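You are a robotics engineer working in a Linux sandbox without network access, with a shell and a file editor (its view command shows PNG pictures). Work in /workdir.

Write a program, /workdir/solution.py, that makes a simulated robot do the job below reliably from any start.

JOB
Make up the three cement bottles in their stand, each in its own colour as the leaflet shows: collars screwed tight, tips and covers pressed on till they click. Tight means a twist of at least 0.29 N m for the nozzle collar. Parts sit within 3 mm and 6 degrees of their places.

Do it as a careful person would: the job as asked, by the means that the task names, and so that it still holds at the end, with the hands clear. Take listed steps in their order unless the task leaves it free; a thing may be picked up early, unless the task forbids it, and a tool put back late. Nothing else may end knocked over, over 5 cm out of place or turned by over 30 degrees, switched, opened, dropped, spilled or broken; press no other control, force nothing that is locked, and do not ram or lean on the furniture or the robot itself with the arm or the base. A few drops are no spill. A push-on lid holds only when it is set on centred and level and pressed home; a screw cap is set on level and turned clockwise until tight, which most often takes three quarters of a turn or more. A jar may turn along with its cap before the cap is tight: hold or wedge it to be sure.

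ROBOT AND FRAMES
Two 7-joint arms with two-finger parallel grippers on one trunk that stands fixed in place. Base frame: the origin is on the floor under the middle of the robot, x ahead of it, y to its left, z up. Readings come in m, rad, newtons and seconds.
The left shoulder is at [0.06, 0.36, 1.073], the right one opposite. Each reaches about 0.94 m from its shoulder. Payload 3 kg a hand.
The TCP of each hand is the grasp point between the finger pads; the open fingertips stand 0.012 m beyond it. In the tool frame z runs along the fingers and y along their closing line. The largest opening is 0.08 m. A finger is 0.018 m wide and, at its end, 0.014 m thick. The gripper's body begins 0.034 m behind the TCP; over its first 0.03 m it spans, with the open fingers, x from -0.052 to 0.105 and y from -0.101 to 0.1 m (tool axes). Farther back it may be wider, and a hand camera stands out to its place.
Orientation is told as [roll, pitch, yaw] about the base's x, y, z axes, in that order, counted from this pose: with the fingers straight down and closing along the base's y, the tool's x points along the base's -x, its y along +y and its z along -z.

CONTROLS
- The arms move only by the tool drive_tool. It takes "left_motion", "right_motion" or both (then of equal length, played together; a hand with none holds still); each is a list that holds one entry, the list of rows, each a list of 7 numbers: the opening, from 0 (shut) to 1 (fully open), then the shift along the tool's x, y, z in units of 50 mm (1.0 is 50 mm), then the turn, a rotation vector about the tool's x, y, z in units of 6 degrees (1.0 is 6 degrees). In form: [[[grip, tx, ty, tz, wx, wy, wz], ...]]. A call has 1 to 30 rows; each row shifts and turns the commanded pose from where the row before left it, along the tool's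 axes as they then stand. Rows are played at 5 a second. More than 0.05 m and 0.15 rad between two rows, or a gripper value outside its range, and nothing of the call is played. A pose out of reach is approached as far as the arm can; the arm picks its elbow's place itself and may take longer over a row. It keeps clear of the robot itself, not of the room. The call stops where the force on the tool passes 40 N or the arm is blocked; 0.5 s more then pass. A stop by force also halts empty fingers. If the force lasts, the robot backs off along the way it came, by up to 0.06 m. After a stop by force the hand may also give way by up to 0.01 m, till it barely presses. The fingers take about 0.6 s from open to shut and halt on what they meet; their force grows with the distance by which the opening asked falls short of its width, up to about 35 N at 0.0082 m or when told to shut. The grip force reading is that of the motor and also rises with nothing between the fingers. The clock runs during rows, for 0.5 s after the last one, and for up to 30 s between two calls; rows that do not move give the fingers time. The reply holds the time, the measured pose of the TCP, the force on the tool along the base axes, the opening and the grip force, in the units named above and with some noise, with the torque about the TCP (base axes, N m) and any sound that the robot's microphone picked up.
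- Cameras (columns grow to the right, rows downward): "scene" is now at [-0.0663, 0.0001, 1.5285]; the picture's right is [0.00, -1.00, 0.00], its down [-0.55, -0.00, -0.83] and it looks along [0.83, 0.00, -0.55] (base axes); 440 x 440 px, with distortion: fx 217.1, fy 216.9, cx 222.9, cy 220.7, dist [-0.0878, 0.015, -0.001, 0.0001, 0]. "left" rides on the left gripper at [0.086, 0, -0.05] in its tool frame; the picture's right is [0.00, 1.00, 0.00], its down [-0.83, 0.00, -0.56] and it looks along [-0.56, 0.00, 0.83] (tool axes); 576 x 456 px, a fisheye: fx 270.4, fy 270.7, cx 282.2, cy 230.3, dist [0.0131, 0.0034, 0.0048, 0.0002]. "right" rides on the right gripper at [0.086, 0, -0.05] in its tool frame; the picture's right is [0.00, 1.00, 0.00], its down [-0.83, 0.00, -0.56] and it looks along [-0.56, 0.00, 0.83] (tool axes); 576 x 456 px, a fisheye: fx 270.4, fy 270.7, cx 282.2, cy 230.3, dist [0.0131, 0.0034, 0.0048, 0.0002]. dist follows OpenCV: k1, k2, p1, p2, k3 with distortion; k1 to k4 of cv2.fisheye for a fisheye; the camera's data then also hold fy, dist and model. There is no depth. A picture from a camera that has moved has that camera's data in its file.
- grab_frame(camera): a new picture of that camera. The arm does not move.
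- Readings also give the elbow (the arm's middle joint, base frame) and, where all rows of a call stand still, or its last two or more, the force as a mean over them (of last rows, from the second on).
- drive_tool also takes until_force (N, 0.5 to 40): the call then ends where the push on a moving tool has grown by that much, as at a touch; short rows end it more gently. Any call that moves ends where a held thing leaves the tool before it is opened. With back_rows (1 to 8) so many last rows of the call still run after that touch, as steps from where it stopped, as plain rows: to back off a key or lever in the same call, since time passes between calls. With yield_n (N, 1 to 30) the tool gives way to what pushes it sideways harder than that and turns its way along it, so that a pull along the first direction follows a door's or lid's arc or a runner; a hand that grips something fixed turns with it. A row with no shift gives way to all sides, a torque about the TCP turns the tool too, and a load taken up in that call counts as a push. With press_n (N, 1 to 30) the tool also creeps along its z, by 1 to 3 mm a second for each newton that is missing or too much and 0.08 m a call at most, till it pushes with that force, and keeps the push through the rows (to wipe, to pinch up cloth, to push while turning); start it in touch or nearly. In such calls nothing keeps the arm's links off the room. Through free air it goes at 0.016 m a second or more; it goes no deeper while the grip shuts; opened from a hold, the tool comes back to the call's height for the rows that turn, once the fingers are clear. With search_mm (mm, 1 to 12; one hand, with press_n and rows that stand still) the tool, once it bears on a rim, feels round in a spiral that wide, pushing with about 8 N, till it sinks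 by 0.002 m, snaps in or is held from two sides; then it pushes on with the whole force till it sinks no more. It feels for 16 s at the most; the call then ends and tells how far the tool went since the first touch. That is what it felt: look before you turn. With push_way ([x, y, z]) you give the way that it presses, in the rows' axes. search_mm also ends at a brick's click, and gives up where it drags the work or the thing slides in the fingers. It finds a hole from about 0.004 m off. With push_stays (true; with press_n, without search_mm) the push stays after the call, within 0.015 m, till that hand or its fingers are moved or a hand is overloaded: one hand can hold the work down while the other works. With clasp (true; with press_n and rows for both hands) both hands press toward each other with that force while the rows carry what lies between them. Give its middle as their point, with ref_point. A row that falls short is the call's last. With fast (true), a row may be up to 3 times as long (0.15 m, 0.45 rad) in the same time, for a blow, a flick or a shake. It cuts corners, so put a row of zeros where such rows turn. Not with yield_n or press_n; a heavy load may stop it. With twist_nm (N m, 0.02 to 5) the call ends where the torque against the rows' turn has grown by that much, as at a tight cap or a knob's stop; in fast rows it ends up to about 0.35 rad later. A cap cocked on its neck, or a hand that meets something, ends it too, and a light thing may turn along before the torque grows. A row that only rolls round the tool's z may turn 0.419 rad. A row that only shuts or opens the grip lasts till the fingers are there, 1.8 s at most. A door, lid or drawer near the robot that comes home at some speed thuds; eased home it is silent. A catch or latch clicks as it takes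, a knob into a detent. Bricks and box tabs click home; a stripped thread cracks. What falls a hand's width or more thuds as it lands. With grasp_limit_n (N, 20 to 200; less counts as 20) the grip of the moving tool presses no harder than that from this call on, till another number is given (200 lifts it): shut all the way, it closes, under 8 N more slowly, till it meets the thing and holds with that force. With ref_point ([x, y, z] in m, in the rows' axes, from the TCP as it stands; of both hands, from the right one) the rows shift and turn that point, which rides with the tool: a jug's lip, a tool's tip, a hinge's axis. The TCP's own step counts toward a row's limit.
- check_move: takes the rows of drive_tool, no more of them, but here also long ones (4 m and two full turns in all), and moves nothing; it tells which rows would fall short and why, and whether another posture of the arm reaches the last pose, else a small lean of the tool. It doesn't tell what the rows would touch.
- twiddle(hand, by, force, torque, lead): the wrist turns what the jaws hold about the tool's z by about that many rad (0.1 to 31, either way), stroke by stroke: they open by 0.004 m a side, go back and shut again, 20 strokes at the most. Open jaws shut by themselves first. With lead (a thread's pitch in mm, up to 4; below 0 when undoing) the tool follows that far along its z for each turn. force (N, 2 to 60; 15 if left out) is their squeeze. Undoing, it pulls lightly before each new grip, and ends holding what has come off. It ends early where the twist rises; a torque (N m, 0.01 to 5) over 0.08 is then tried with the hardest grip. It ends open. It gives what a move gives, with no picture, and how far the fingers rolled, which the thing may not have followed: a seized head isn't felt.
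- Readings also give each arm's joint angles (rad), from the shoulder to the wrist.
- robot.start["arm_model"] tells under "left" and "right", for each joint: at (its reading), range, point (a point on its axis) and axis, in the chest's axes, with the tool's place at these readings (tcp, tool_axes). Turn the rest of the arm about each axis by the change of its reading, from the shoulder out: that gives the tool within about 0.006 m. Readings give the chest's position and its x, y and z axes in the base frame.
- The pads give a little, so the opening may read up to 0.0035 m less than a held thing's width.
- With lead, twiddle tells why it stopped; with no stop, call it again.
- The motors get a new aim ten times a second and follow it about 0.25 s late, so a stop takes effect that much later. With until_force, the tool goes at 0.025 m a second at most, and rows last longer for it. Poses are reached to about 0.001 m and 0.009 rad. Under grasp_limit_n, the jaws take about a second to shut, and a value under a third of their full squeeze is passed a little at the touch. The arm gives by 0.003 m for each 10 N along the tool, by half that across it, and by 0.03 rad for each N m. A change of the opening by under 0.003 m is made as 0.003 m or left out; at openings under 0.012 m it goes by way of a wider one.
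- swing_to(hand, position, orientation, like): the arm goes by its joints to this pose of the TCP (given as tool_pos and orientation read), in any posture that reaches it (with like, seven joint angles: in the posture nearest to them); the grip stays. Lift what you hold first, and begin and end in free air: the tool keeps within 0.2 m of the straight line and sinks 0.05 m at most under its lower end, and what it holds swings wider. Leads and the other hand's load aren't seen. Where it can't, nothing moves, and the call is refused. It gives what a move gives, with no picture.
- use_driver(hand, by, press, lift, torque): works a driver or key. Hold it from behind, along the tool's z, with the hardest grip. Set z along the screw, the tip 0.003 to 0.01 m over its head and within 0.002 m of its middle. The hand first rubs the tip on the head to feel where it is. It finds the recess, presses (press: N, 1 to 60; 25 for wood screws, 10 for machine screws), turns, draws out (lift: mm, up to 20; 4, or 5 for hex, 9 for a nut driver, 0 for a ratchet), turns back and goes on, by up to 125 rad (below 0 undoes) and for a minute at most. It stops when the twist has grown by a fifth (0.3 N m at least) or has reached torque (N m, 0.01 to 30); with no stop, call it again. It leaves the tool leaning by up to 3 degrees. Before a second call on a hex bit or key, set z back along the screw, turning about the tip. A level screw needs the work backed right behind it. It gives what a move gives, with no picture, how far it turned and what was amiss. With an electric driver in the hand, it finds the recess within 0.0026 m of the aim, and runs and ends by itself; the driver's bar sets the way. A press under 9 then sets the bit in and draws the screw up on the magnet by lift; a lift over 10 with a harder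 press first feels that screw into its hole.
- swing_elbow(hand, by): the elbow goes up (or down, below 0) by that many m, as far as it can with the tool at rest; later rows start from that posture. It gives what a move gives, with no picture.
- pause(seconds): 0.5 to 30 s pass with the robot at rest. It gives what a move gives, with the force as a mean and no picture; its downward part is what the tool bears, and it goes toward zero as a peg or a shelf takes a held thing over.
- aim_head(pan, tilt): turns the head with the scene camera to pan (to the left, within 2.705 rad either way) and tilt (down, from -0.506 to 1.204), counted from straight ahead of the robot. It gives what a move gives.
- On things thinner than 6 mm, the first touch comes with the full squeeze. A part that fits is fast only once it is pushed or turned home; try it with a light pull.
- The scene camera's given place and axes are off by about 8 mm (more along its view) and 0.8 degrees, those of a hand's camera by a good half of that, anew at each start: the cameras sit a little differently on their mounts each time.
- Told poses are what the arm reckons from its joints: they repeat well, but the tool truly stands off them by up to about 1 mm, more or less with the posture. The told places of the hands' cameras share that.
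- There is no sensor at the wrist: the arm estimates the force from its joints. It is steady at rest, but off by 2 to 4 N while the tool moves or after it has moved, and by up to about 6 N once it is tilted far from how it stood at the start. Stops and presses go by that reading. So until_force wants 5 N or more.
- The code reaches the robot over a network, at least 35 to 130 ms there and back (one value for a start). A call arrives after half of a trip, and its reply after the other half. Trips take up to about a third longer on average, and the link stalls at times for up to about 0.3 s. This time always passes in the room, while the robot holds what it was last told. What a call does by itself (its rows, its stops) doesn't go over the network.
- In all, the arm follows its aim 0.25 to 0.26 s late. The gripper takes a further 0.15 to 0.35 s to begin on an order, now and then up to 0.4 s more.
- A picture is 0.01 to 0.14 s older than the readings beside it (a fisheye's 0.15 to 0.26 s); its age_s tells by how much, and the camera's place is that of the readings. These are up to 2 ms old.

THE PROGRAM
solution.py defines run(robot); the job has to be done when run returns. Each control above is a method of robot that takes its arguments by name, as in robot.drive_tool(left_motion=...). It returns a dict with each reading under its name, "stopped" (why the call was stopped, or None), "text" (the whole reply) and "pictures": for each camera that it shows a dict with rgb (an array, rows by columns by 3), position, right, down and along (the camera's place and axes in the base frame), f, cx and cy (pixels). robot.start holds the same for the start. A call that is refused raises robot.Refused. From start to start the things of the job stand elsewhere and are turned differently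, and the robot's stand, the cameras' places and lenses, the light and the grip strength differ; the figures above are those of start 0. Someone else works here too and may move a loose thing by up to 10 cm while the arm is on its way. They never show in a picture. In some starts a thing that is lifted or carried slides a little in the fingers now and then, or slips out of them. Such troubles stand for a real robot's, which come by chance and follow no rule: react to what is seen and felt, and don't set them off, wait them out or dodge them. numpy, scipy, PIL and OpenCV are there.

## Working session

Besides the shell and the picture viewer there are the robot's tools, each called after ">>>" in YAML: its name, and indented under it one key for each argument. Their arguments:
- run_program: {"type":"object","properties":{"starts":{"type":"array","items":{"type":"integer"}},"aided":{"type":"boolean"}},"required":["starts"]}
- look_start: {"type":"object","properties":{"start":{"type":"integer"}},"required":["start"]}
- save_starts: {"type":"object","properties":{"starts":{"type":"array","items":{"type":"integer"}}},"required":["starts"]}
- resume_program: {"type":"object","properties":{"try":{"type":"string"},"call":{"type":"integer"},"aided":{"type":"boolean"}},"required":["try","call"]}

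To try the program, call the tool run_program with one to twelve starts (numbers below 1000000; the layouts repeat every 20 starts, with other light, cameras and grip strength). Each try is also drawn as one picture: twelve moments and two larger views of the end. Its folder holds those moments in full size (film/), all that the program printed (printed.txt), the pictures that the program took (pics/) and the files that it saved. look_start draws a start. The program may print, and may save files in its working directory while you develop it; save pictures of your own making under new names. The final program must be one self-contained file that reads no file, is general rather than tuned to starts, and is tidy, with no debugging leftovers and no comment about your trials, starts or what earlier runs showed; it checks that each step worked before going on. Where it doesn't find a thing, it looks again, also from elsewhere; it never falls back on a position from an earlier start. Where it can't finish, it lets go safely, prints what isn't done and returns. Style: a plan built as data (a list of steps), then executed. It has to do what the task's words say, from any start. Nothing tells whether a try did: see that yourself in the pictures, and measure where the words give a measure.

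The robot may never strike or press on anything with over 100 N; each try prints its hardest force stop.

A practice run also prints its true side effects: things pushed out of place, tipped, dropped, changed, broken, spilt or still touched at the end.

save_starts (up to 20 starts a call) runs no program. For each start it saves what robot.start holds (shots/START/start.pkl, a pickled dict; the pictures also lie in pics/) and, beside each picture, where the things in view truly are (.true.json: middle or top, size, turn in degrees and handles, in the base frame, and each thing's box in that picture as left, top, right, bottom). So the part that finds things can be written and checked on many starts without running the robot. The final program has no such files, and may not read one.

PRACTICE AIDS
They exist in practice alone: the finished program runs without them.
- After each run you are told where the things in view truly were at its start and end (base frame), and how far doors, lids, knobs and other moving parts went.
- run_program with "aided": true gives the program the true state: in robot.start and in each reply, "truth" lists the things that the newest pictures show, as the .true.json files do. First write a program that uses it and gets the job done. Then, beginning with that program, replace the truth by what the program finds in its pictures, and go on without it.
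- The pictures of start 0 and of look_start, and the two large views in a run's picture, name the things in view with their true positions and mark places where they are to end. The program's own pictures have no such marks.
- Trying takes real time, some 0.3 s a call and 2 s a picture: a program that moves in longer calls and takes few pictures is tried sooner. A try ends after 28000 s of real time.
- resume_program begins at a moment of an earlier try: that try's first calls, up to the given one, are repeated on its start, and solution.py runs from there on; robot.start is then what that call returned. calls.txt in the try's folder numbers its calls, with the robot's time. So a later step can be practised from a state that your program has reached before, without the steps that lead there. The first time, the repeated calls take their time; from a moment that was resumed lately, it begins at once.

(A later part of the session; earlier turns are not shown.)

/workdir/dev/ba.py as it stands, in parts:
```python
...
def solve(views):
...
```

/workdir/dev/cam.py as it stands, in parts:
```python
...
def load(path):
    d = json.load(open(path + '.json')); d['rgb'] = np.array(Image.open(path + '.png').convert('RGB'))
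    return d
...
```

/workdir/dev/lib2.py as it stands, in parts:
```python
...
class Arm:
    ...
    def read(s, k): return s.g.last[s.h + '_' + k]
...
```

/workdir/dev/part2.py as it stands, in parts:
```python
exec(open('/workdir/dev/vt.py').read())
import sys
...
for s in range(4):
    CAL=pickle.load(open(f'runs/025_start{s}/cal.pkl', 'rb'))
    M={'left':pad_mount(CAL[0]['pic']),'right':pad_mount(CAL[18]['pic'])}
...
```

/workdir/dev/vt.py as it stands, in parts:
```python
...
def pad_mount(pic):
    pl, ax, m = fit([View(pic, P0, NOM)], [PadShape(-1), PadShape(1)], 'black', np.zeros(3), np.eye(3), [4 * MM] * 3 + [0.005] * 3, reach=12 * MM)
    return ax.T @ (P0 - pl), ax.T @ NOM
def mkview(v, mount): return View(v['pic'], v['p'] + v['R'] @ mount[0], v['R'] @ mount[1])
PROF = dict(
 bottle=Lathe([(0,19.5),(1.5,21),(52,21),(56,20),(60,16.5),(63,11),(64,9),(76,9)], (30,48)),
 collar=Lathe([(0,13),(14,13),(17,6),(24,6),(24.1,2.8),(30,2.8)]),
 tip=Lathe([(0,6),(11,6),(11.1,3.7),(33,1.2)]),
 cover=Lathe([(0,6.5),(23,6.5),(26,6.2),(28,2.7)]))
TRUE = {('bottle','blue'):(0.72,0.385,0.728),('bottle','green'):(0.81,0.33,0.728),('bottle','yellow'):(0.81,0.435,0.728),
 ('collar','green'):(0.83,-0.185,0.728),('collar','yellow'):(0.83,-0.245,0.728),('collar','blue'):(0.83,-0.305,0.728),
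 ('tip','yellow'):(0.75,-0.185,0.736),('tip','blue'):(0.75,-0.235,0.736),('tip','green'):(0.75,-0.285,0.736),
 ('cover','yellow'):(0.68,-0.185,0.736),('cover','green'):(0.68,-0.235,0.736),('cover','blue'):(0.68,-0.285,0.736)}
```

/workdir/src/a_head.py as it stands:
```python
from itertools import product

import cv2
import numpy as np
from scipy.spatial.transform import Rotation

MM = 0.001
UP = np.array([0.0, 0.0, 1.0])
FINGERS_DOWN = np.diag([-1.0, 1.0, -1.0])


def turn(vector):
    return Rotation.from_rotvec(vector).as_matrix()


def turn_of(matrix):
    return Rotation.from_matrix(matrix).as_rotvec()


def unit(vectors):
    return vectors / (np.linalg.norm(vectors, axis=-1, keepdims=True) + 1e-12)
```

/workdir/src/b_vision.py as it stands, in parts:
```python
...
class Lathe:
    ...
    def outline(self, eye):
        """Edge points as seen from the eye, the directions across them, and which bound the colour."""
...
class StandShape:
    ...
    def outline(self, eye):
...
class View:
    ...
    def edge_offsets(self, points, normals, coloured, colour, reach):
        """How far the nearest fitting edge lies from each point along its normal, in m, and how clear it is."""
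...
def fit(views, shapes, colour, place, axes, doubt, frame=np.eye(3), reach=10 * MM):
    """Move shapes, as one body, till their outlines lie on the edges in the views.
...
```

View /tmp/m.png

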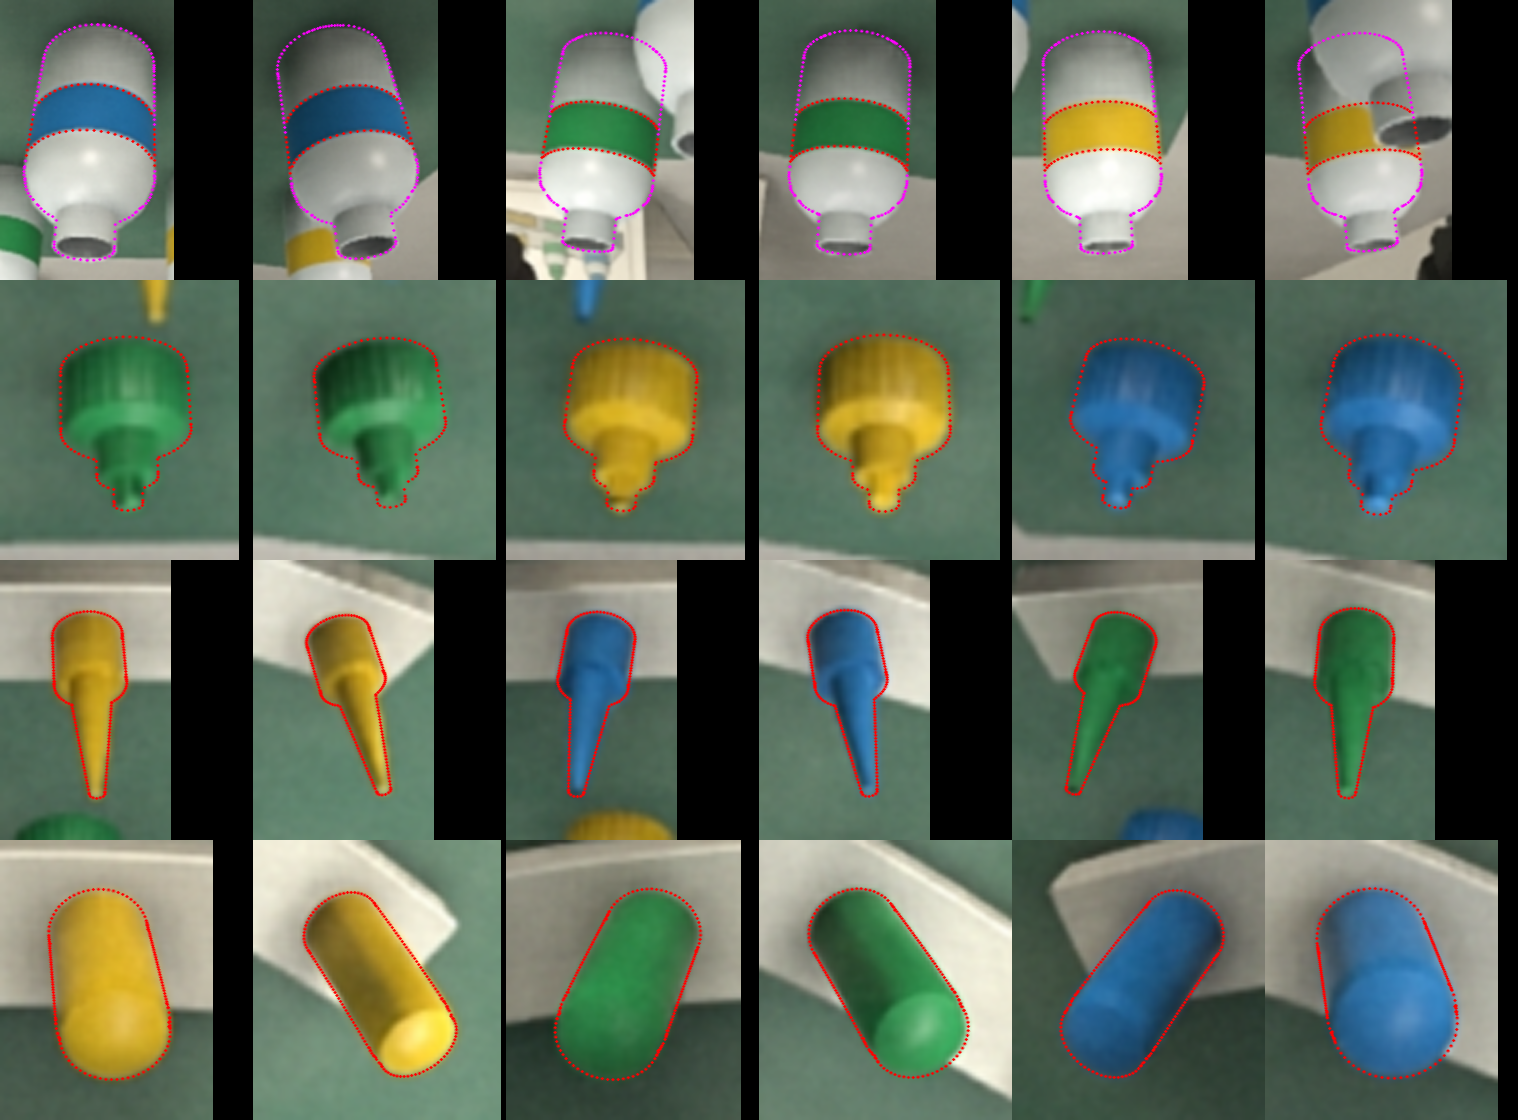

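```bash
cd /workdir; cat > dev/part3.py <<'E'
exec(open('/workdir/dev/vt.py').read())
from collections import defaultdict
exec(open('/tmp/prof.py').read())
acc=defaultdict(list); Z=defaultdict(list)
for s in range(4):
    CAL=pickle.load(open(f'runs/025_start{s}/cal.pkl', 'rb'))
    M={'left':pad_mount(CAL[0]['pic']),'right':pad_mount(CAL[18]['pic'])}
    W={i:mkview(CAL[i],M[CAL[i]['hand']]) for i in (1,2,3,5,6,23,24,19,20,21)}
    for (k,c),p in TRUE.items():
        if k=='bottle' and c!='blue': continue
        vs=[W[5],W[6],W[1],W[2],W[3]] if k=='bottle' else [W[23],W[24],W[19],W[20],W[21]]
        pl,ax,m=fit(vs,[PROF[k]],c,np.array(p),np.eye(3),[5*MM]*3+[1e-4,1e-4,1e-6])
        Z[k].append(np.r_[(pl-p)/MM,m])
        for v in vs:
            P,N,col=PROF[k].outline((v.origin-pl))
            o,sc,cl=v.edge_offsets(pl+P,N,col,c,3)
            r=np.hypot(P[:,0],P[:,1]); nr=(P[:,0]*N[:,0]+P[:,1]*N[:,1])/r
            for i in np.flatnonzero(cl>0.6):
                h=P[i,2]/MM
                ring=np.abs(PROF[k].heights/MM-h).min()<1e-6 or (k=='bottle' and np.abs(PROF[k].band/MM-h).min()<1e-6)
                key=(k,round(h,1),round(r[i]/MM,1),'ring') if ring else (k,round(h/3)*3,0,'side')
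                acc[key].append((o[i]/MM,nr[i],N[i,2]))
for key in sorted(acc):
    a=np.array(acc[key])
    if len(a)<25: continue
    A=a[:,1:]; x=np.zeros(2)
    for it in range(5):
        w=1/(1+((a[:,0]-A@x)/0.3)**2)
        x=np.linalg.solve(A.T*w@A+np.eye(2)*2,A.T*w@a[:,0])
    print(key,len(a),'med',np.median(a[:,0]).round(2),'dr,dz',x,'n',A.mean(0))
for k in Z: print(k,np.mean(Z[k],0),np.std(Z[k],0))
E
echo "" > /tmp/prof.py; python3 dev/part3.py
```

```text
('bottle', np.float64(0.0), np.float64(19.5), 'ring') 36 med -1.01 dr,dz [-0.56  0.52] n [ 0.74 -0.67]
('bottle', np.float64(1.5), np.float64(21.0), 'ring') 503 med -0.49 dr,dz [-0.13  1.13] n [ 0.92 -0.31]
('bottle', 3, 0, 'side') 36 med -0.03 dr,dz [-0.03  0.  ] n [1. 0.]
('bottle', 6, 0, 'side') 77 med -0.0 dr,dz [0. 0.] n [1. 0.]
('bottle', 9, 0, 'side') 39 med 0.02 dr,dz [0.02 0.  ] n [1. 0.]
('bottle', 12, 0, 'side') 78 med 0.06 dr,dz [0.05 0.  ] n [1. 0.]
('bottle', 15, 0, 'side') 39 med 0.13 dr,dz [0.11 0.  ] n [1. 0.]
('bottle', 18, 0, 'side') 78 med 0.17 dr,dz [0.16 0.  ] n [1. 0.]
('bottle', 21, 0, 'side') 39 med 0.23 dr,dz [0.19 0.  ] n [1. 0.]
('bottle', 24, 0, 'side') 39 med 0.17 dr,dz [0.17 0.  ] n [1. 0.]
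('bottle', 27, 0, 'side') 80 med 0.03 dr,dz [0.06 0.  ] n [1. 0.]
('bottle', 30, 0, 'side') 40 med 0.18 dr,dz [0.14 0.  ] n [1. 0.]
('bottle', np.float64(30.0), np.float64(21.0), 'ring') 425 med -0.12 dr,dz [-0.05  0.16] n [ 0.84 -0.5 ]
('bottle', 33, 0, 'side') 66 med 0.21 dr,dz [0.16 0.  ] n [1. 0.]
('bottle', 39, 0, 'side') 32 med 0.0 dr,dz [-0.01  0.  ] n [1. 0.]
('bottle', 48, 0, 'side') 40 med -0.06 dr,dz [-0.05  0.  ] n [1. 0.]
('bottle', np.float64(48.0), np.float64(21.0), 'ring') 407 med -0.18 dr,dz [0.26 0.06] n [-0.8   0.56]
('bottle', 51, 0, 'side') 40 med -0.03 dr,dz [-0.03  0.  ] n [1. 0.]
('bottle', np.float64(52.0), np.float64(21.0), 'ring') 201 med 0.05 dr,dz [0.04 0.11] n [0.98 0.12]
('bottle', 54, 0, 'side') 40 med 0.06 dr,dz [0.05 0.01] n [0.97 0.24]
('bottle', np.float64(56.0), np.float64(20.0), 'ring') 326 med 0.08 dr,dz [-0.34  0.94] n [0.87 0.45]
('bottle', 57, 0, 'side') 26 med 1.09 dr,dz [0.61 0.53] n [0.75 0.66]
('bottle', 60, 0, 'side') 27 med 1.37 dr,dz [0.82 0.68] n [0.74 0.67]
('bottle', np.float64(60.0), np.float64(16.5), 'ring') 84 med 1.4 dr,dz [0.94 0.86] n [0.69 0.71]
('bottle', 69, 0, 'side') 29 med 0.37 dr,dz [0.28 0.  ] n [1. 0.]
('bottle', 75, 0, 'side') 32 med -0.59 dr,dz [-0.43  0.  ] n [1. 0.]
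('bottle', np.float64(76.0), np.float64(9.0), 'ring') 298 med -0.48 dr,dz [-0.57 -0.1 ] n [0.74 0.57]
('collar', 0, 0, 'side') 118 med -0.16 dr,dz [-0.16  0.  ] n [1. 0.]
('collar', np.float64(0.0), np.float64(13.0), 'ring') 1979 med -0.44 dr,dz [-0.18  0.55] n [ 0.83 -0.47]
('collar', 3, 0, 'side') 236 med -0.04 dr,dz [-0.04  0.  ] n [1. 0.]
('collar', 6, 0, 'side') 237 med -0.04 dr,dz [-0.02  0.  ] n [1. 0.]
('collar', 9, 0, 'side') 233 med -0.04 dr,dz [-0.01  0.  ] n [1. 0.]
('collar', 12, 0, 'side') 358 med -0.27 dr,dz [-0.21  0.  ] n [1. 0.]
('collar', np.float64(14.0), np.float64(13.0), 'ring') 1559 med -0.67 dr,dz [-0.54 -0.48] n [0.84 0.43]
('collar', 21, 0, 'side') 80 med -0.3 dr,dz [-0.24  0.  ] n [1. 0.]
('collar', 24, 0, 'side') 52 med -0.46 dr,dz [-0.41  0.  ] n [1. 0.]
('collar', np.float64(24.0), np.float64(6.0), 'ring') 619 med -0.31 dr,dz [-0.5   0.32] n [0.82 0.46]
('collar', 27, 0, 'side') 48 med -0.0 dr,dz [0.02 0.  ] n [1. 0.]
('collar', 30, 0, 'side') 106 med -0.36 dr,dz [-0.23  0.  ] n [1. 0.]
('collar', np.float64(30.0), np.float64(2.8), 'ring') 498 med -0.34 dr,dz [-0.48  0.08] n [0.78 0.47]
('cover', 0, 0, 'side') 131 med -0.3 dr,dz [-0.27  0.  ] n [1. 0.]
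('cover', np.float64(0.0), np.float64(6.5), 'ring') 1158 med -0.21 dr,dz [-0.25 -0.12] n [ 0.94 -0.26]
('cover', 3, 0, 'side') 364 med -0.27 dr,dz [-0.26  0.  ] n [1. 0.]
('cover', 6, 0, 'side') 300 med -0.22 dr,dz [-0.23  0.  ] n [1. 0.]
('cover', 9, 0, 'side') 425 med -0.18 dr,dz [-0.19  0.  ] n [1. 0.]
('cover', 12, 0, 'side') 514 med -0.19 dr,dz [-0.2  0. ] n [1. 0.]
('cover', 15, 0, 'side') 448 med -0.2 dr,dz [-0.2  0. ] n [1. 0.]
('cover', 18, 0, 'side') 589 med -0.16 dr,dz [-0.16  0.  ] n [1. 0.]
('cover', 21, 0, 'side') 479 med -0.11 dr,dz [-0.1  0. ] n [1. 0.]
('cover', np.float64(23.0), np.float64(6.5), 'ring') 972 med -0.08 dr,dz [-0.07 -0.03] n [0.99 0.06]
('cover', 24, 0, 'side') 480 med -0.13 dr,dz [-0.11 -0.05] n [1.   0.07]
('cover', np.float64(26.0), np.float64(6.2), 'ring') 1907 med -0.17 dr,dz [-0.17 -0.04] n [0.92 0.33]
('cover', 27, 0, 'side') 120 med -0.13 dr,dz [-0.12 -0.01] n [1.  0.1]
('tip', 0, 0, 'side') 182 med -0.27 dr,dz [-0.25  0.  ] n [1. 0.]
('tip', np.float64(0.0), np.float64(6.0), 'ring') 1778 med -0.18 dr,dz [-0.2  0. ] n [ 0.89 -0.36]
('tip', 3, 0, 'side') 494 med -0.25 dr,dz [-0.23  0.  ] n [1. 0.]
('tip', 6, 0, 'side') 543 med -0.22 dr,dz [-0.21  0.  ] n [1. 0.]
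('tip', 9, 0, 'side') 565 med -0.18 dr,dz [-0.18  0.  ] n [1. 0.]
('tip', np.float64(11.0), np.float64(6.0), 'ring') 1518 med -0.2 dr,dz [-0.19 -0.07] n [0.92 0.29]
('tip', 12, 0, 'side') 112 med -0.16 dr,dz [-0.16  0.  ] n [1. 0.]
('tip', 15, 0, 'side') 149 med -0.01 dr,dz [0. 0.] n [0.99 0.11]
('tip', 18, 0, 'side') 413 med -0.07 dr,dz [-0.06 -0.01] n [0.99 0.11]
('tip', 21, 0, 'side') 547 med -0.12 dr,dz [-0.12 -0.01] n [0.99 0.11]
('tip', 24, 0, 'side') 586 med -0.14 dr,dz [-0.14 -0.02] n [0.99 0.11]
('tip', 27, 0, 'side') 587 med -0.18 dr,dz [-0.17 -0.02] n [0.99 0.11]
('tip', 30, 0, 'side') 589 med -0.18 dr,dz [-0.17 -0.02] n [0.99 0.11]
('tip', 33, 0, 'side') 200 med -0.2 dr,dz [-0.2  -0.02] n [0.99 0.11]
('tip', np.float64(33.0), np.float64(1.2), 'ring') 385 med -0.31 dr,dz [-0.18 -0.28] n [0.84 0.44]
bottle [ 0.13 -0.55 -0.01  0.68] [0.66 0.42 0.81 0.03]
collar [-0.07 -0.32 -0.79  0.89] [0.75 0.65 0.46 0.05]
tip [ 0.11 -0.22 -0.12  0.86] [0.51 0.5  0.31 0.05]
cover [ 0.2  -0.08 -0.03  0.78] [0.32 0.5  0.29 0.06]
```

```bash
cd /workdir; ls runs/024_start0 runs/022_start0; cat runs/024_start0/printed.txt | cut -c1-230 | head -70
```

```text
runs/022_start0:
calls.txt
film
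film.png
pics
printed.txt
solution.py

runs/024_start0:
calls.txt
film
film.png
pics
printed.txt
solution.py
at [ 0.7485 -0.2352  0.7521] F [ 1.7 -2.   1.6] T [-0.11  0.42 -0.04] w 0.03 | dispensi [0.75, -0.235, 0.752] y-90.0 t0 
grip [ 0.7485 -0.2352  0.7521] F [ 1.7 -2.   1.7] T [-0.11  0.41 -0.04] w 0.0112 | dispensi [0.75, -0.236, 0.753] y-90.0 t0 
lifted [ 0.749  -0.2352  0.8917] F [ 1.7 -0.3 -0.5] T [-0.33  0.38 -0.21] w 0.0112 | dispensi [0.75, -0.236, 0.892] y-90.0 t0 
foot in hand [ 0.0053 -0.0009  0.0153] nominal [0.0049 0.     0.0155]
[ 0.52   1.026  0.15   1.044 -0.182  0.681  0.084] [0.3252, -0.1939, 1.1672]
over 0.003 [0.7566 0.1303 0.8476] F [ 1.4 -1.6  0.2] T [-0.1   0.54 -0.28] w 0.0108 | blue-ban [0.756, 0.129, 0.772] y179.0 t0; nozzle c [0.756, 0.129, 0.815] y-113.0 t0; dispensi [0.758, 0.131, 0.848] y-32.0 t0 
     [ 2.3  2.3 -2.1] [ 0.1 -0.3  3.5] []
     [ 2.8  2.  -2.2] [0.  0.3 7.7] []
     [ 2.7  2.3 -2.4] [ 0.4  0.1 10.1] []
     [ 3.   2.6 -2.5] [-0.2  0.2 13.5] []
     [ 3.7  3.5 -2.7] [-0.7  0.2 16.8] []
     [ 3.9  3.3 -4.2] [ 1.   1.7 17.7] []
     [ 4.3  3.6 -7.9] [ 1.7  1.2 17.7] []
pressed [0.7588 0.1316 0.8403] F [ 3.1 -0.4 17.9] T [-0.17  0.63 -0.08] w 0.0108 | blue-ban [0.756, 0.129, 0.772] y178.0 t0; nozzle c [0.756, 0.129, 0.815] y-114.0 t1; dispensi [0.765, 0.136, 0.841] y-38.0 t43 
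over 0.002 [0.7565 0.1292 0.848 ] F [ 2.5 -0.2  0.8] T [-0.13  0.36 -0.13] w 0.0108 | blue-ban [0.755, 0.128, 0.779] y178.0 t2; nozzle c [0.753, 0.127, 0.822] y-114.0 t2; dispensi [0.763, 0.133, 0.848] y-39.0 t44 
     [ 2.   1.4 -3. ] [-0.8 -0.8  0. ] []
     [ 2.1  2.  -5.7] [-0.6 -0.7  0.8] []
     [ 2.3  1.6 -6.7] [-0.8 -0.2  2.9] []
     [ 2.4  2.  -7. ] [-0.3  0.4  6.9] []
     [ 2.4  2.6 -7. ] [-0.8  0.7 10.5] []
     [ 3.5  2.8 -7.3] [-0.7  0.3 14. ] []
     [ 3.5  2.9 -7.3] [-0.8  0.4 17.9] []
pressed [0.7581 0.1309 0.8409] F [ 1.7  0.2 18.7] T [-0.27  0.33 -0.33] w 0.0108 | blue-ban [0.755, 0.129, 0.772] y178.0 t0; nozzle c [0.755, 0.128, 0.815] y-114.0 t1; dispensi [0.765, 0.135, 0.841] y-39.0 t44 
over 0.0015 [0.7558 0.1288 0.8483] F [ 3.1 -0.4  1.3] T [-0.25  0.73 -0.02] w 0.0108 | blue-ban [0.754, 0.128, 0.779] y177.0 t3; nozzle c [0.753, 0.126, 0.822] y-115.0 t3; dispensi [0.762, 0.133, 0.848] y-39.0 t44 
     [ 1.   0.8 -3. ] [-1.  -0.3 -0.3] []
     [ 1.1  0.8 -5.6] [-0.8  0.5  0.3] []
     [ 1.2  1.4 -5.9] [-0.2  0.6  3.9] []
     [ 1.5  1.7 -6.1] [0.2 0.7 8. ] []
     [ 2.3  2.8 -6.4] [-0.3  2.  10.9] []
     [ 2.8  2.8 -6.9] [-0.8  1.7 13.6] []
     [ 3.1  2.7 -7.2] [-0.3  1.1 17.2] []
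pressed [0.7577 0.1307 0.841 ] F [ 2.8  0.7 18.5] T [-0.22  0.56 -0.23] w 0.0108 | blue-ban [0.755, 0.128, 0.772] y177.0 t1; nozzle c [0.755, 0.128, 0.815] y-115.0 t1; dispensi [0.764, 0.135, 0.841] y-39.0 t43 
over 0.001 [0.7555 0.1283 0.8478] F [2.6 1.  1.7] T [-0.28  0.66 -0.23] w 0.0108 | blue-ban [0.754, 0.128, 0.778] y176.0 t3; nozzle c [0.753, 0.126, 0.821] y-116.0 t3; dispensi [0.762, 0.132, 0.848] y-39.0 t44 
     [ 0.7  0.1 -3.2] [-0.3 -0.7  1.5] []
     [ 1.   0.4 -5.5] [-0.1 -0.6  3.3] []
     [ 1.1  0.9 -5.7] [ 0.4 -1.   7.9] []
     [ 1.4  1.3 -5.7] [ 0.2 -1.  11.1] []
     [ 1.8  1.7 -6.1] [-0.3 -0.5 12.7] []
     [ 2.1  2.6 -7. ] [ 0.1  0.3 16. ] []
     [ 3.1  2.7 -7.1] [ 0.9 -0.2 19.9] []
pressed [0.7577 0.1307 0.8411] F [ 3.5  0.8 21.6] T [-0.33  0.85 -0.09] w 0.0108 | blue-ban [0.755, 0.128, 0.772] y175.0 t1; nozzle c [0.754, 0.128, 0.815] y-117.0 t1; dispensi [0.764, 0.135, 0.841] y-39.0 t44 
over 0 [0.7549 0.1277 0.8475] F [ 2.1 -0.4  2. ] T [-0.28  0.46  0.03] w 0.0108 | blue-ban [0.754, 0.127, 0.778] y174.0 t4; nozzle c [0.752, 0.125, 0.821] y-118.0 t4; dispensi [0.762, 0.132, 0.848] y-39.0 t45 
     [ 0.6 -0.4 -3. ] [-0.4  0.2  0.7] []
     [ 0.2 -0.1 -5.3] [-0.6  0.5  2.7] []
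     [ 0.7 -0.  -5.5] [0.2 2.1 6.9] []
     [ 1.6  0.5 -5.7] [ 0.7  2.4 10.2] []
     [ 1.3  1.1 -5.9] [ 1.3  2.8 12.2] []
     [ 2.   1.5 -6.7] [ 0.6  2.9 15.2] []
     [ 2.  2. -7.] [ 0.6  3.7 17.8] []
pressed [0.7566 0.1299 0.8412] F [ 2.7  3.3 19.8] T [-0.37  0.43 -0.01] w 0.0108 | blue-ban [0.754, 0.128, 0.772] y173.0 t1; nozzle c [0.753, 0.128, 0.815] y-118.0 t2; dispensi [0.763, 0.134, 0.841] y-39.0 t44 
left [0.7547 0.1267 0.9111] F [ 1.8  0.5 -1.3] T [-0.3   0.52 -0.14] w 0.0296 | blue-ban [0.755, 0.13, 0.772] y171.0 t0; nozzle c [0.755, 0.13, 0.815] y-121.0 t0 
at [ 0.7486 -0.2848  0.7518] F [2.1 0.8 1.1] T [-0.46  0.48 -0.18] w 0.0296 | dispensi [0.75, -0.285, 0.752] y-90.0 t0 
grip [ 0.7486 -0.2848  0.7518] F [2.  0.8 1.1] T [-0.47  0.47 -0.17] w 0.0112 | dispensi [0.75, -0.285, 0.753] y-90.0 t0 
lifted [ 0.7485 -0.2851  0.8916] F [ 3.9 -0.2  1.1] T [-0.41  0.69 -0.25] w 0.0112 | dispensi [0.75, -0.285, 0.892] y-90.0 t0 
foot in hand [0.0048 0.0001 0.0154] nominal [0.0049 0.     0.0155]
[ 0.443  0.85   0.124  1.368 -0.161  0.529  0.091] [0.3192, -0.2261, 1.22]
over 0.003 [0.7532 0.0567 0.8477] F [ 2.3 -0.7  1.7] T [-0.3   0.69 -0.17] w 0.0108 | green-ba [0.756, 0.055, 0.772] y176.0 t0; nozzle c [0.756, 0.055, 0.815] y-112.0 t0; dispensi [0.755, 0.057, 0.848] y-75.0 t0; bottle s [0.755, 
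     [-1.3  2.5 -2.2] [0.2 0.2 3.9] []
     [-1.3  2.4 -2.3] [0.3 0.5 7.3] []
     [-1.   2.5 -2.3] [-0.5  0.2  9.7] []
     [-0.5  3.2 -2.1] [-1.2  0.1 13.5] []
     [-0.1  3.5 -2.3] [-1.5 -0.1 17.2] []
     [ 0.1  3.9 -2.5] [-2.5 -0.4 21.1] []
pressed [0.7545 0.058  0.8457] F [-0.2 -1.1 22.8] T [-0.5   0.62 -0.2 ] w 0.0108 | green-ba [0.756, 0.055, 0.772] y176.0 t1; nozzle c [0.757, 0.056, 0.815] y-113.0 t1; dispensi [0.756, 0.059, 0.846] y-75.0 t2; bottle s [0.755, 0.0
over 0.002 [0.7535 0.0561 0.8487] F [ 1.1 -0.5 -0.6] T [-0.33  0.49 -0.07] w 0.0108 | green-ba [0.756, 0.055, 0.772] y176.0 t0; nozzle c [0.756, 0.055, 0.815] y-112.0 t0; dispensi [0.755, 0.057, 0.85] y-75.0 t3; bottle s [0.755, 0
     [-1.1  1.7 -2.3] [-0.3 -0.2  1.4] []
     [-0.5  2.1 -2.4] [-0.9 -0.6  4.9] []
     [-0.4  2.3 -2.6] [-0.6 -0.7  8.2] []
     [-0.   2.5 -2.7] [-1.3 -1.1 12.1] []
     [ 0.2  2.5 -2.9] [-1.8 -1.9 15.8] []
```

```bash
cd /workdir; cat runs/022_start0/printed.txt | cut -c1-250 | head -50; cat runs/023_start0/printed.txt | cut -c1-220 | head -60
```

```text
[ 0.356  0.094 -0.159  2.145  0.021  0.908  0.187] [0.168, -0.3339, 1.38]
x [ 0.6803 -0.2346  0.8507] F [ 0.7 -2.1  2.1] T [-0.13  0.25 -0.19] w 0.058 |  
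start [ 0.749  -0.0206  0.7832] F [1.9 0.7 2.1] T [-0.68  0.28 -0.94] w 0.0408 | yellow-b [0.755, -0.021, 0.772] y166.0 t1; nozzle c [0.756, -0.021, 0.816] y-162.0 t1 >> taken
     L [ 0.7563 -0.0207  0.8129] [-1.6 -1.9  3.1] [ 0.31 -0.09  0.38] 0.0252 R [0.07, 1.518, -3.091]
L open [ 0.7489 -0.0205  0.783 ] F [1.6 0.  2.6] T [-0.68  0.31 -0.21] w 0.0408 | yellow-b [0.755, -0.021, 0.772] y167.0 t1; nozzle c [0.756, -0.021, 0.816] y-160.0 t1 
     L [ 0.7562 -0.0207  0.8127] [-1.9 -2.4  2.1] [ 0.26 -0.09 -0.22] 0.0404 R [0.064, 1.518, -3.079]
L up [ 0.7489 -0.0205  0.783 ] F [1.1 0.  3.2] T [-0.68  0.3  -0.21] w 0.0408 | yellow-b [0.755, -0.021, 0.772] y167.0 t1; nozzle c [0.756, -0.021, 0.816] y-160.0 t1 
     L [ 0.7551 -0.0208  0.9128] [-2.3 -1.2  1.7] [-0.01 -0.12 -0.11] 0.0404 R [0.064, 1.518, -3.079]
L away [ 0.7489 -0.0206  0.783 ] F [ 1.5 -0.5  2.8] T [-0.72  0.29 -0.18] w 0.0408 | yellow-b [0.755, -0.021, 0.772] y167.0 t1; nozzle c [0.756, -0.021, 0.816] y-160.0 t1 
     L [0.5998 0.3499 0.9501] [-1.  -1.1  1.1] [ 0.23 -0.08 -0.02] 0.0404 R [0.054, 1.519, -3.091]
R open [ 0.7483 -0.0203  0.7824] F [-0.2 -1.5 -0.4] T [-0.76  0.37 -0.03] w 0.058 | yellow-b [0.755, -0.02, 0.772] y161.0 t0; nozzle c [0.755, -0.02, 0.815] y-166.0 t0 
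     L [0.6001 0.3499 0.95  ] [-1.1 -0.7  0.7] [ 0.14 -0.12 -0.02] 0.0404 R [0.078, 1.518, -3.066]
R back [ 0.7277 -0.0205  0.7822] F [ 0.6 -1.2 -1.7] T [-0.68  0.38 -0.17] w 0.058 | yellow-b [0.755, -0.02, 0.772] y161.0 t0; nozzle c [0.755, -0.02, 0.815] y-166.0 t0 
     L [0.6001 0.3498 0.95  ] [-1.3 -1.4  1.3] [ 0.16 -0.12  0.  ] 0.0404 R [0.073, 1.519, -3.072]
R back [ 0.6783 -0.0207  0.7825] F [ 1.3 -0.8 -1.3] T [-0.66  0.24 -0.02] w 0.058 | yellow-b [0.755, -0.02, 0.772] y161.0 t0; nozzle c [0.755, -0.02, 0.815] y-166.0 t0 
     L [0.6001 0.3498 0.95  ] [-1.5 -1.4  1.6] [ 0.1  -0.12 -0.02] 0.0404 R [0.073, 1.519, -3.07]
R up [ 0.6599 -0.0997  0.9509] F [ 1.3 -2.  -1. ] T [-0.66  0.41 -0.24] w 0.058 | yellow-b [0.755, -0.02, 0.772] y161.0 t0; nozzle c [0.755, -0.02, 0.815] y-166.0 t0 
     L [0.6002 0.3501 0.9498] [-1.4 -0.8  1. ] [ 0.18  0.07 -0.04] 0.0404 R [0.099, 1.517, -3.042]
swung [ 0.5999 -0.2503  0.9994] F [-0.8  1.2 -1.8] T [-0.41 -0.08 -0.09] w 0.058 | yellow-b [0.755, -0.02, 0.772] y161.0 t0; nozzle c [0.755, -0.02, 0.815] y-166.0 t0 
     L [0.6    0.3498 0.95  ] [-0.3 -1.2  1.9] [ 0.21  0.15 -0.07] 0.0404 R [-0.001, 0.0, -0.004]
x [ 0.6806 -0.2344  0.8506] F [ 2.5 -0.9  1.2] T [-0.28  0.61 -0.21] w 0.058 | yellow-b [0.755, -0.02, 0.772] y161.0 t0; nozzle c [0.755, -0.02, 0.815] y-166.0 t0 
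     L [0.5999 0.3498 0.9502] [-0.6 -1.8  2.7] [ 0.28  0.12 -0.18] 0.0404 R [-0.002, -0.4, 0.002]
```

```bash
cd /workdir; cat runs/024_start0/printed.txt | cut -c1-200 | sed -n 71,140p; sed -n '/^def run/,$p' runs/024_start0/solution.py
```

```text
     [ 0.6  2.9 -3. ] [-2.7 -2.5 19.9] []
     [ 1.1  3.1 -2.7] [-3.6 -2.4 23.8] []
pressed [0.7554 0.0572 0.8454] F [-2.5 -2.9 23.2] T [-0.38  0.44 -0.07] w 0.0108 | green-ba [0.757, 0.055, 0.772] y175.0 t1; nozzle c [0.758, 0.056, 0.815] y-113.0 t2; dispensi [0.757, 0.058, 0.846] y
over 0.0015 [0.7539 0.0557 0.8478] F [ 0.2 -2.4  0.9] T [-0.11  0.28 -0.04] w 0.0108 | green-ba [0.756, 0.055, 0.772] y175.0 t0; nozzle c [0.756, 0.055, 0.815] y-113.0 t0; dispensi [0.756, 0.056, 0.84
     [-0.6  1.3 -2.1] [ 0.2 -0.1  2.9] []
     [-0.6  1.3 -3.5] [0.3 0.  5.6] []
     [-0.5  1.4 -4. ] [ 0.4 -0.3  8.3] []
     [-0.3  1.5 -5.3] [ 0.3 -0.9 10.6] []
     [ 0.3  1.7 -6.1] [-0.8 -1.9 13.8] []
     [ 0.6  1.5 -9. ] [ 0.3 -1.2 14. ] ['heard: snap']
pressed [0.7552 0.0556 0.8392] F [ 0.5 -3.6 14.9] T [-0.24  0.55 -0.11] w 0.0108 | green-ba [0.756, 0.055, 0.772] y175.0 t1; nozzle c [0.756, 0.056, 0.815] y-113.0 t1; dispensi [0.757, 0.056, 0.84] y-
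left [0.7555 0.0549 0.8993] F [ 1.1 -0.7  0.3] T [-0.3   0.54 -0.13] w 0.03 | green-ba [0.756, 0.055, 0.772] y175.0 t0; nozzle c [0.756, 0.055, 0.815] y-113.0 t0; dispensi [0.756, 0.055, 0.841] y-75.0
at [ 0.7483 -0.1851  0.7522] F [2.  0.5 0.8] T [-0.38  0.47 -0.08] w 0.03 | dispensi [0.75, -0.185, 0.752] y-90.0 t0 
grip [ 0.7483 -0.1852  0.7522] F [1.9 0.5 0.8] T [-0.37  0.45 -0.08] w 0.0112 | dispensi [0.75, -0.185, 0.753] y-90.0 t0 
lifted [ 0.7482 -0.1858  0.8923] F [ 2.   0.4 -0.1] T [-0.37  0.46 -0.36] w 0.0112 | dispensi [0.75, -0.186, 0.893] y-90.0 t0 
foot in hand [ 0.0044 -0.0002  0.0153] nominal [0.0049 0.     0.0155]
[ 0.367  0.733  0.099  1.58  -0.134  0.428  0.08 ] [0.3121, -0.2548, 1.253]
over 0.003 [ 0.7515 -0.0217  0.8481] F [ 1.9 -0.7  0.6] T [-0.29  0.46 -0.17] w 0.0112 | yellow-b [0.755, -0.02, 0.772] y161.0 t0; nozzle c [0.755, -0.02, 0.815] y-165.0 t0; dispensi [0.753, -0.021, 0
     [-2.1 -0.9 -2. ] [0.2 0.3 2.6] []
     [-1.8 -0.7 -2.1] [0.3 0.4 6.4] []
     [-1.6 -0.5 -2.3] [ 0.  -0.1 10.3] []
     [-1.  -0.7 -2.3] [-1.2 -0.1 14.1] []
     [-0.7 -0.5 -2.4] [-1.7 -0.3 18.1] []
     [-1.  -0.6 -7.1] [-2.3  0.  15.8] []
     [-0.9 -0.7 -7.5] [-3.6 -0.6 19.5] []
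pressed [ 0.7525 -0.0214  0.8407] F [-1.7 -1.3 20.1] T [-0.19  0.41 -0.06] w 0.0112 | yellow-b [0.757, -0.02, 0.772] y161.0 t1; nozzle c [0.757, -0.019, 0.815] y-165.0 t1; dispensi [0.748, -0.024, 0.8
over 0.002 [ 0.7516 -0.0212  0.8487] F [ 1.3 -1.  -0.1] T [-0.31  0.53 -0.04] w 0.0112 | yellow-b [0.756, -0.02, 0.779] y162.0 t1; nozzle c [0.757, -0.019, 0.823] y-165.0 t1; dispensi [0.747, -0.024, 
     [-1.9 -0.8 -2.4] [ 0.4 -0.4  1.2] []
     [-1.8 -0.7 -5.8] [ 0.6 -0.4  1.1] []
     [-1.6 -0.8 -6.8] [-0.5 -0.6  4.3] []
     [-1.1 -0.2 -7. ] [-1.1 -1.1  8.8] []
     [-0.6  0.1 -7.1] [-2.1 -1.4 13.9] []
     [-0.1  0.3 -7. ] [-2.4 -1.9 17.5] []
     [ 0.   0.3 -7. ] [-2.9 -1.8 21.5] []
pressed [ 0.7533 -0.0205  0.8411] F [-1.6 -2.8 21.4] T [-0.23  0.28  0.  ] w 0.0112 | yellow-b [0.757, -0.02, 0.772] y162.0 t2; nozzle c [0.758, -0.019, 0.815] y-164.0 t2; dispensi [0.749, -0.023, 0.8
over 0.0015 [ 0.7521 -0.0208  0.8488] F [ 1.9  0.1 -0.9] T [-0.3   0.36 -0.13] w 0.0112 | yellow-b [0.757, -0.02, 0.779] y162.0 t1; nozzle c [0.757, -0.019, 0.823] y-164.0 t1; dispensi [0.748, -0.023,
     [-1.6 -0.2 -2.6] [ 0.1 -0.5  0.8] []
     [-1.9 -0.1 -5.8] [0.5 0.  1.2] []
     [-1.6 -0.2 -6.2] [-0.2 -0.4  4.6] []
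     [-1.2 -0.3 -6.5] [-0.6 -1.3  8.1] []
     [-1.  -0.1 -6.7] [-1.  -1.6 12.2] []
     [-0.3  0.4 -6.7] [-1.9 -2.2 16.7] []
     [ 0.   0.5 -6.8] [-2.8 -2.9 20.5] []
pressed [ 0.7533 -0.0203  0.8413] F [-0.9 -2.8 19.6] T [-0.21  0.5   0.11] w 0.0112 | yellow-b [0.757, -0.019, 0.772] y163.0 t2; nozzle c [0.758, -0.018, 0.815] y-163.0 t2; dispensi [0.749, -0.023, 0.
over 0.001 [ 0.7524 -0.021   0.8475] F [ 1.9 -1.7  0.1] T [-0.41  0.71 -0.08] w 0.0112 | yellow-b [0.757, -0.02, 0.778] y164.0 t1; nozzle c [0.757, -0.019, 0.821] y-163.0 t1; dispensi [0.748, -0.024, 
     [-1.  -0.2 -3. ] [0.1 0.3 0.1] []
     [-1.3 -0.6 -6.1] [0.6 1.2 0.6] []
     [-1.  -0.5 -6.3] [-0.2  0.7  5. ] []
     [-0.1  0.  -6.4] [-1.1  0.4  9.4] []
     [-0.1  0.3 -6.6] [-0.9 -0.1 13.6] []
     [ 0.5  0.6 -6.7] [-2.  -0.5 18.1] []
     [ 0.8  0.6 -7. ] [-2.  -0.7 22.3] []
pressed [ 0.7541 -0.0202  0.8412] F [-0.1 -2.4 22.4] T [-0.37  0.5  -0.03] w 0.0112 | yellow-b [0.757, -0.019, 0.772] y165.0 t2; nozzle c [0.759, -0.018, 0.815] y-161.0 t2; dispensi [0.75, -0.023, 0.8
over 0 [ 0.7536 -0.0211  0.8482] F [ 1.1 -1.1 -0.2] T [-0.17  0.68 -0.26] w 0.0112 | yellow-b [0.757, -0.02, 0.779] y167.0 t1; nozzle c [0.758, -0.02, 0.822] y-160.0 t1; dispensi [0.749, -0.024, 0.849
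     [-0.3 -0.6 -3.1] [-0.1  0.5  0.8] []
     [-0.5 -0.4 -6. ] [-0.1  1.3  0.7] []
     [-0.4 -0.3 -6.5] [-1.2  0.4  5.6] []
     [ 0.6 -0.2 -6.3] [-2.6  0.1 10.1] []
     [ 0.5 -0.2 -6.5] [-2.8  0.4 14.2] []
     [ 0.9 -0.1 -6.6] [-3.8 -0.2 18.8] []
     [ 1.3  0.3 -7. ] [-5.1 -0.9 23. ] []
pressed [ 0.7546 -0.0204  0.8412] F [-4.  -2.  22.8] T [-0.28  0.38 -0.34] w 0.0112 | yellow-b [0.758, -0.019, 0.772] y167.0 t2; nozzle c [0.759, -0.019, 0.815] y-159.0 t2; dispensi [0.75, -0.023, 0.8
left [ 0.7525 -0.0209  0.9116] F [ 2.1  0.  -0.7] T [-0.31  0.63 -0.19] w 0.03 | yellow-b [0.756, -0.02, 0.772] y168.0 t0; nozzle c [0.756, -0.02, 0.815] y-159.0 t0; dispensi [0.747, -0.025, 0.842] y-
def run(robot):
    g = Rig(robot); L, R = g.L, g.R
    t = 0.4; C = np.array([0, 0, 0.004])
    for (name, (y, py, az)), dirn in zip(TIP.items(), ([1, 0], [0, 1], [-1, 0])):
        R.jaws(0.03); R.anchor()
        Rg = ori(0, -t); P = np.array([0.75, y, 0.736 + 0.0125])
        R.go(P + [0, 0, 0.1] - Rg @ C, Rg); R.settle(P + [0, 0, 0.035] - Rg @ C, Rg); R.go(P - Rg @ C, step=0.005); R.settle(P - Rg @ C, Rg); R.tell('at', P, 0.02)
        R.jaws(0); R.tell('grip', P, 0.02); R.by([0, 0, 0.02], step=0.005); R.by([0, 0, 0.12])
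        T = R.tell('lifted', pat='tip')[0]
        off = R.R.T @ (np.array(T['centre']) - [0, 0, 0.0165] - R.p); print('foot in hand', off, 'nominal', C + Rg.T @ [0, 0, -0.0125])
        off = C + Rg.T @ [0, 0, -0.0125]
        Rp = ori(D(az), -t)
        R.go([0.755, py, 0.9], Rp); print(R.q, R.read('elbow'))
        c = np.array(g.near([0.755, py], 0.03, 'right', 'collar')[0]['centre']); c[2] = 0.832
        for e in (0.003, 0.002, 0.0015, 0.001, 0.0):
            d = rotv([0, 0, D(az)]) @ np.array([*dirn, 0]) * e
            R.settle(c + d + [0, 0, 0.004] - Rp @ off, Rp); R.settle(c + d - Rp @ off, Rp); R.tell('over %g' % e, c); F0 = R.F
            done = False
            for k in range(7):
                rep = R.by([0, 0, -0.003], step=0.001, until_force=30)
                print('    ', ((R.p + R.R @ off - c) * 1000).round(1), R.F - F0, [l for l in rep['text'].split('\n') if 'heard' in l])
                if 'heard' in rep['text']: done = True; break
                if R.F[2] - F0[2] > 21: break
            R.tell('pressed', c)
            if done: break
            R.go(c + d + [0, 0, 0.004] - Rp @ off, Rp, step=0.005)
        R.go(R.p, Rp, step=0.003); R.jaws(0.03); R.by([0, 0, 0.06], step=0.01); R.tell('left', c)
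```

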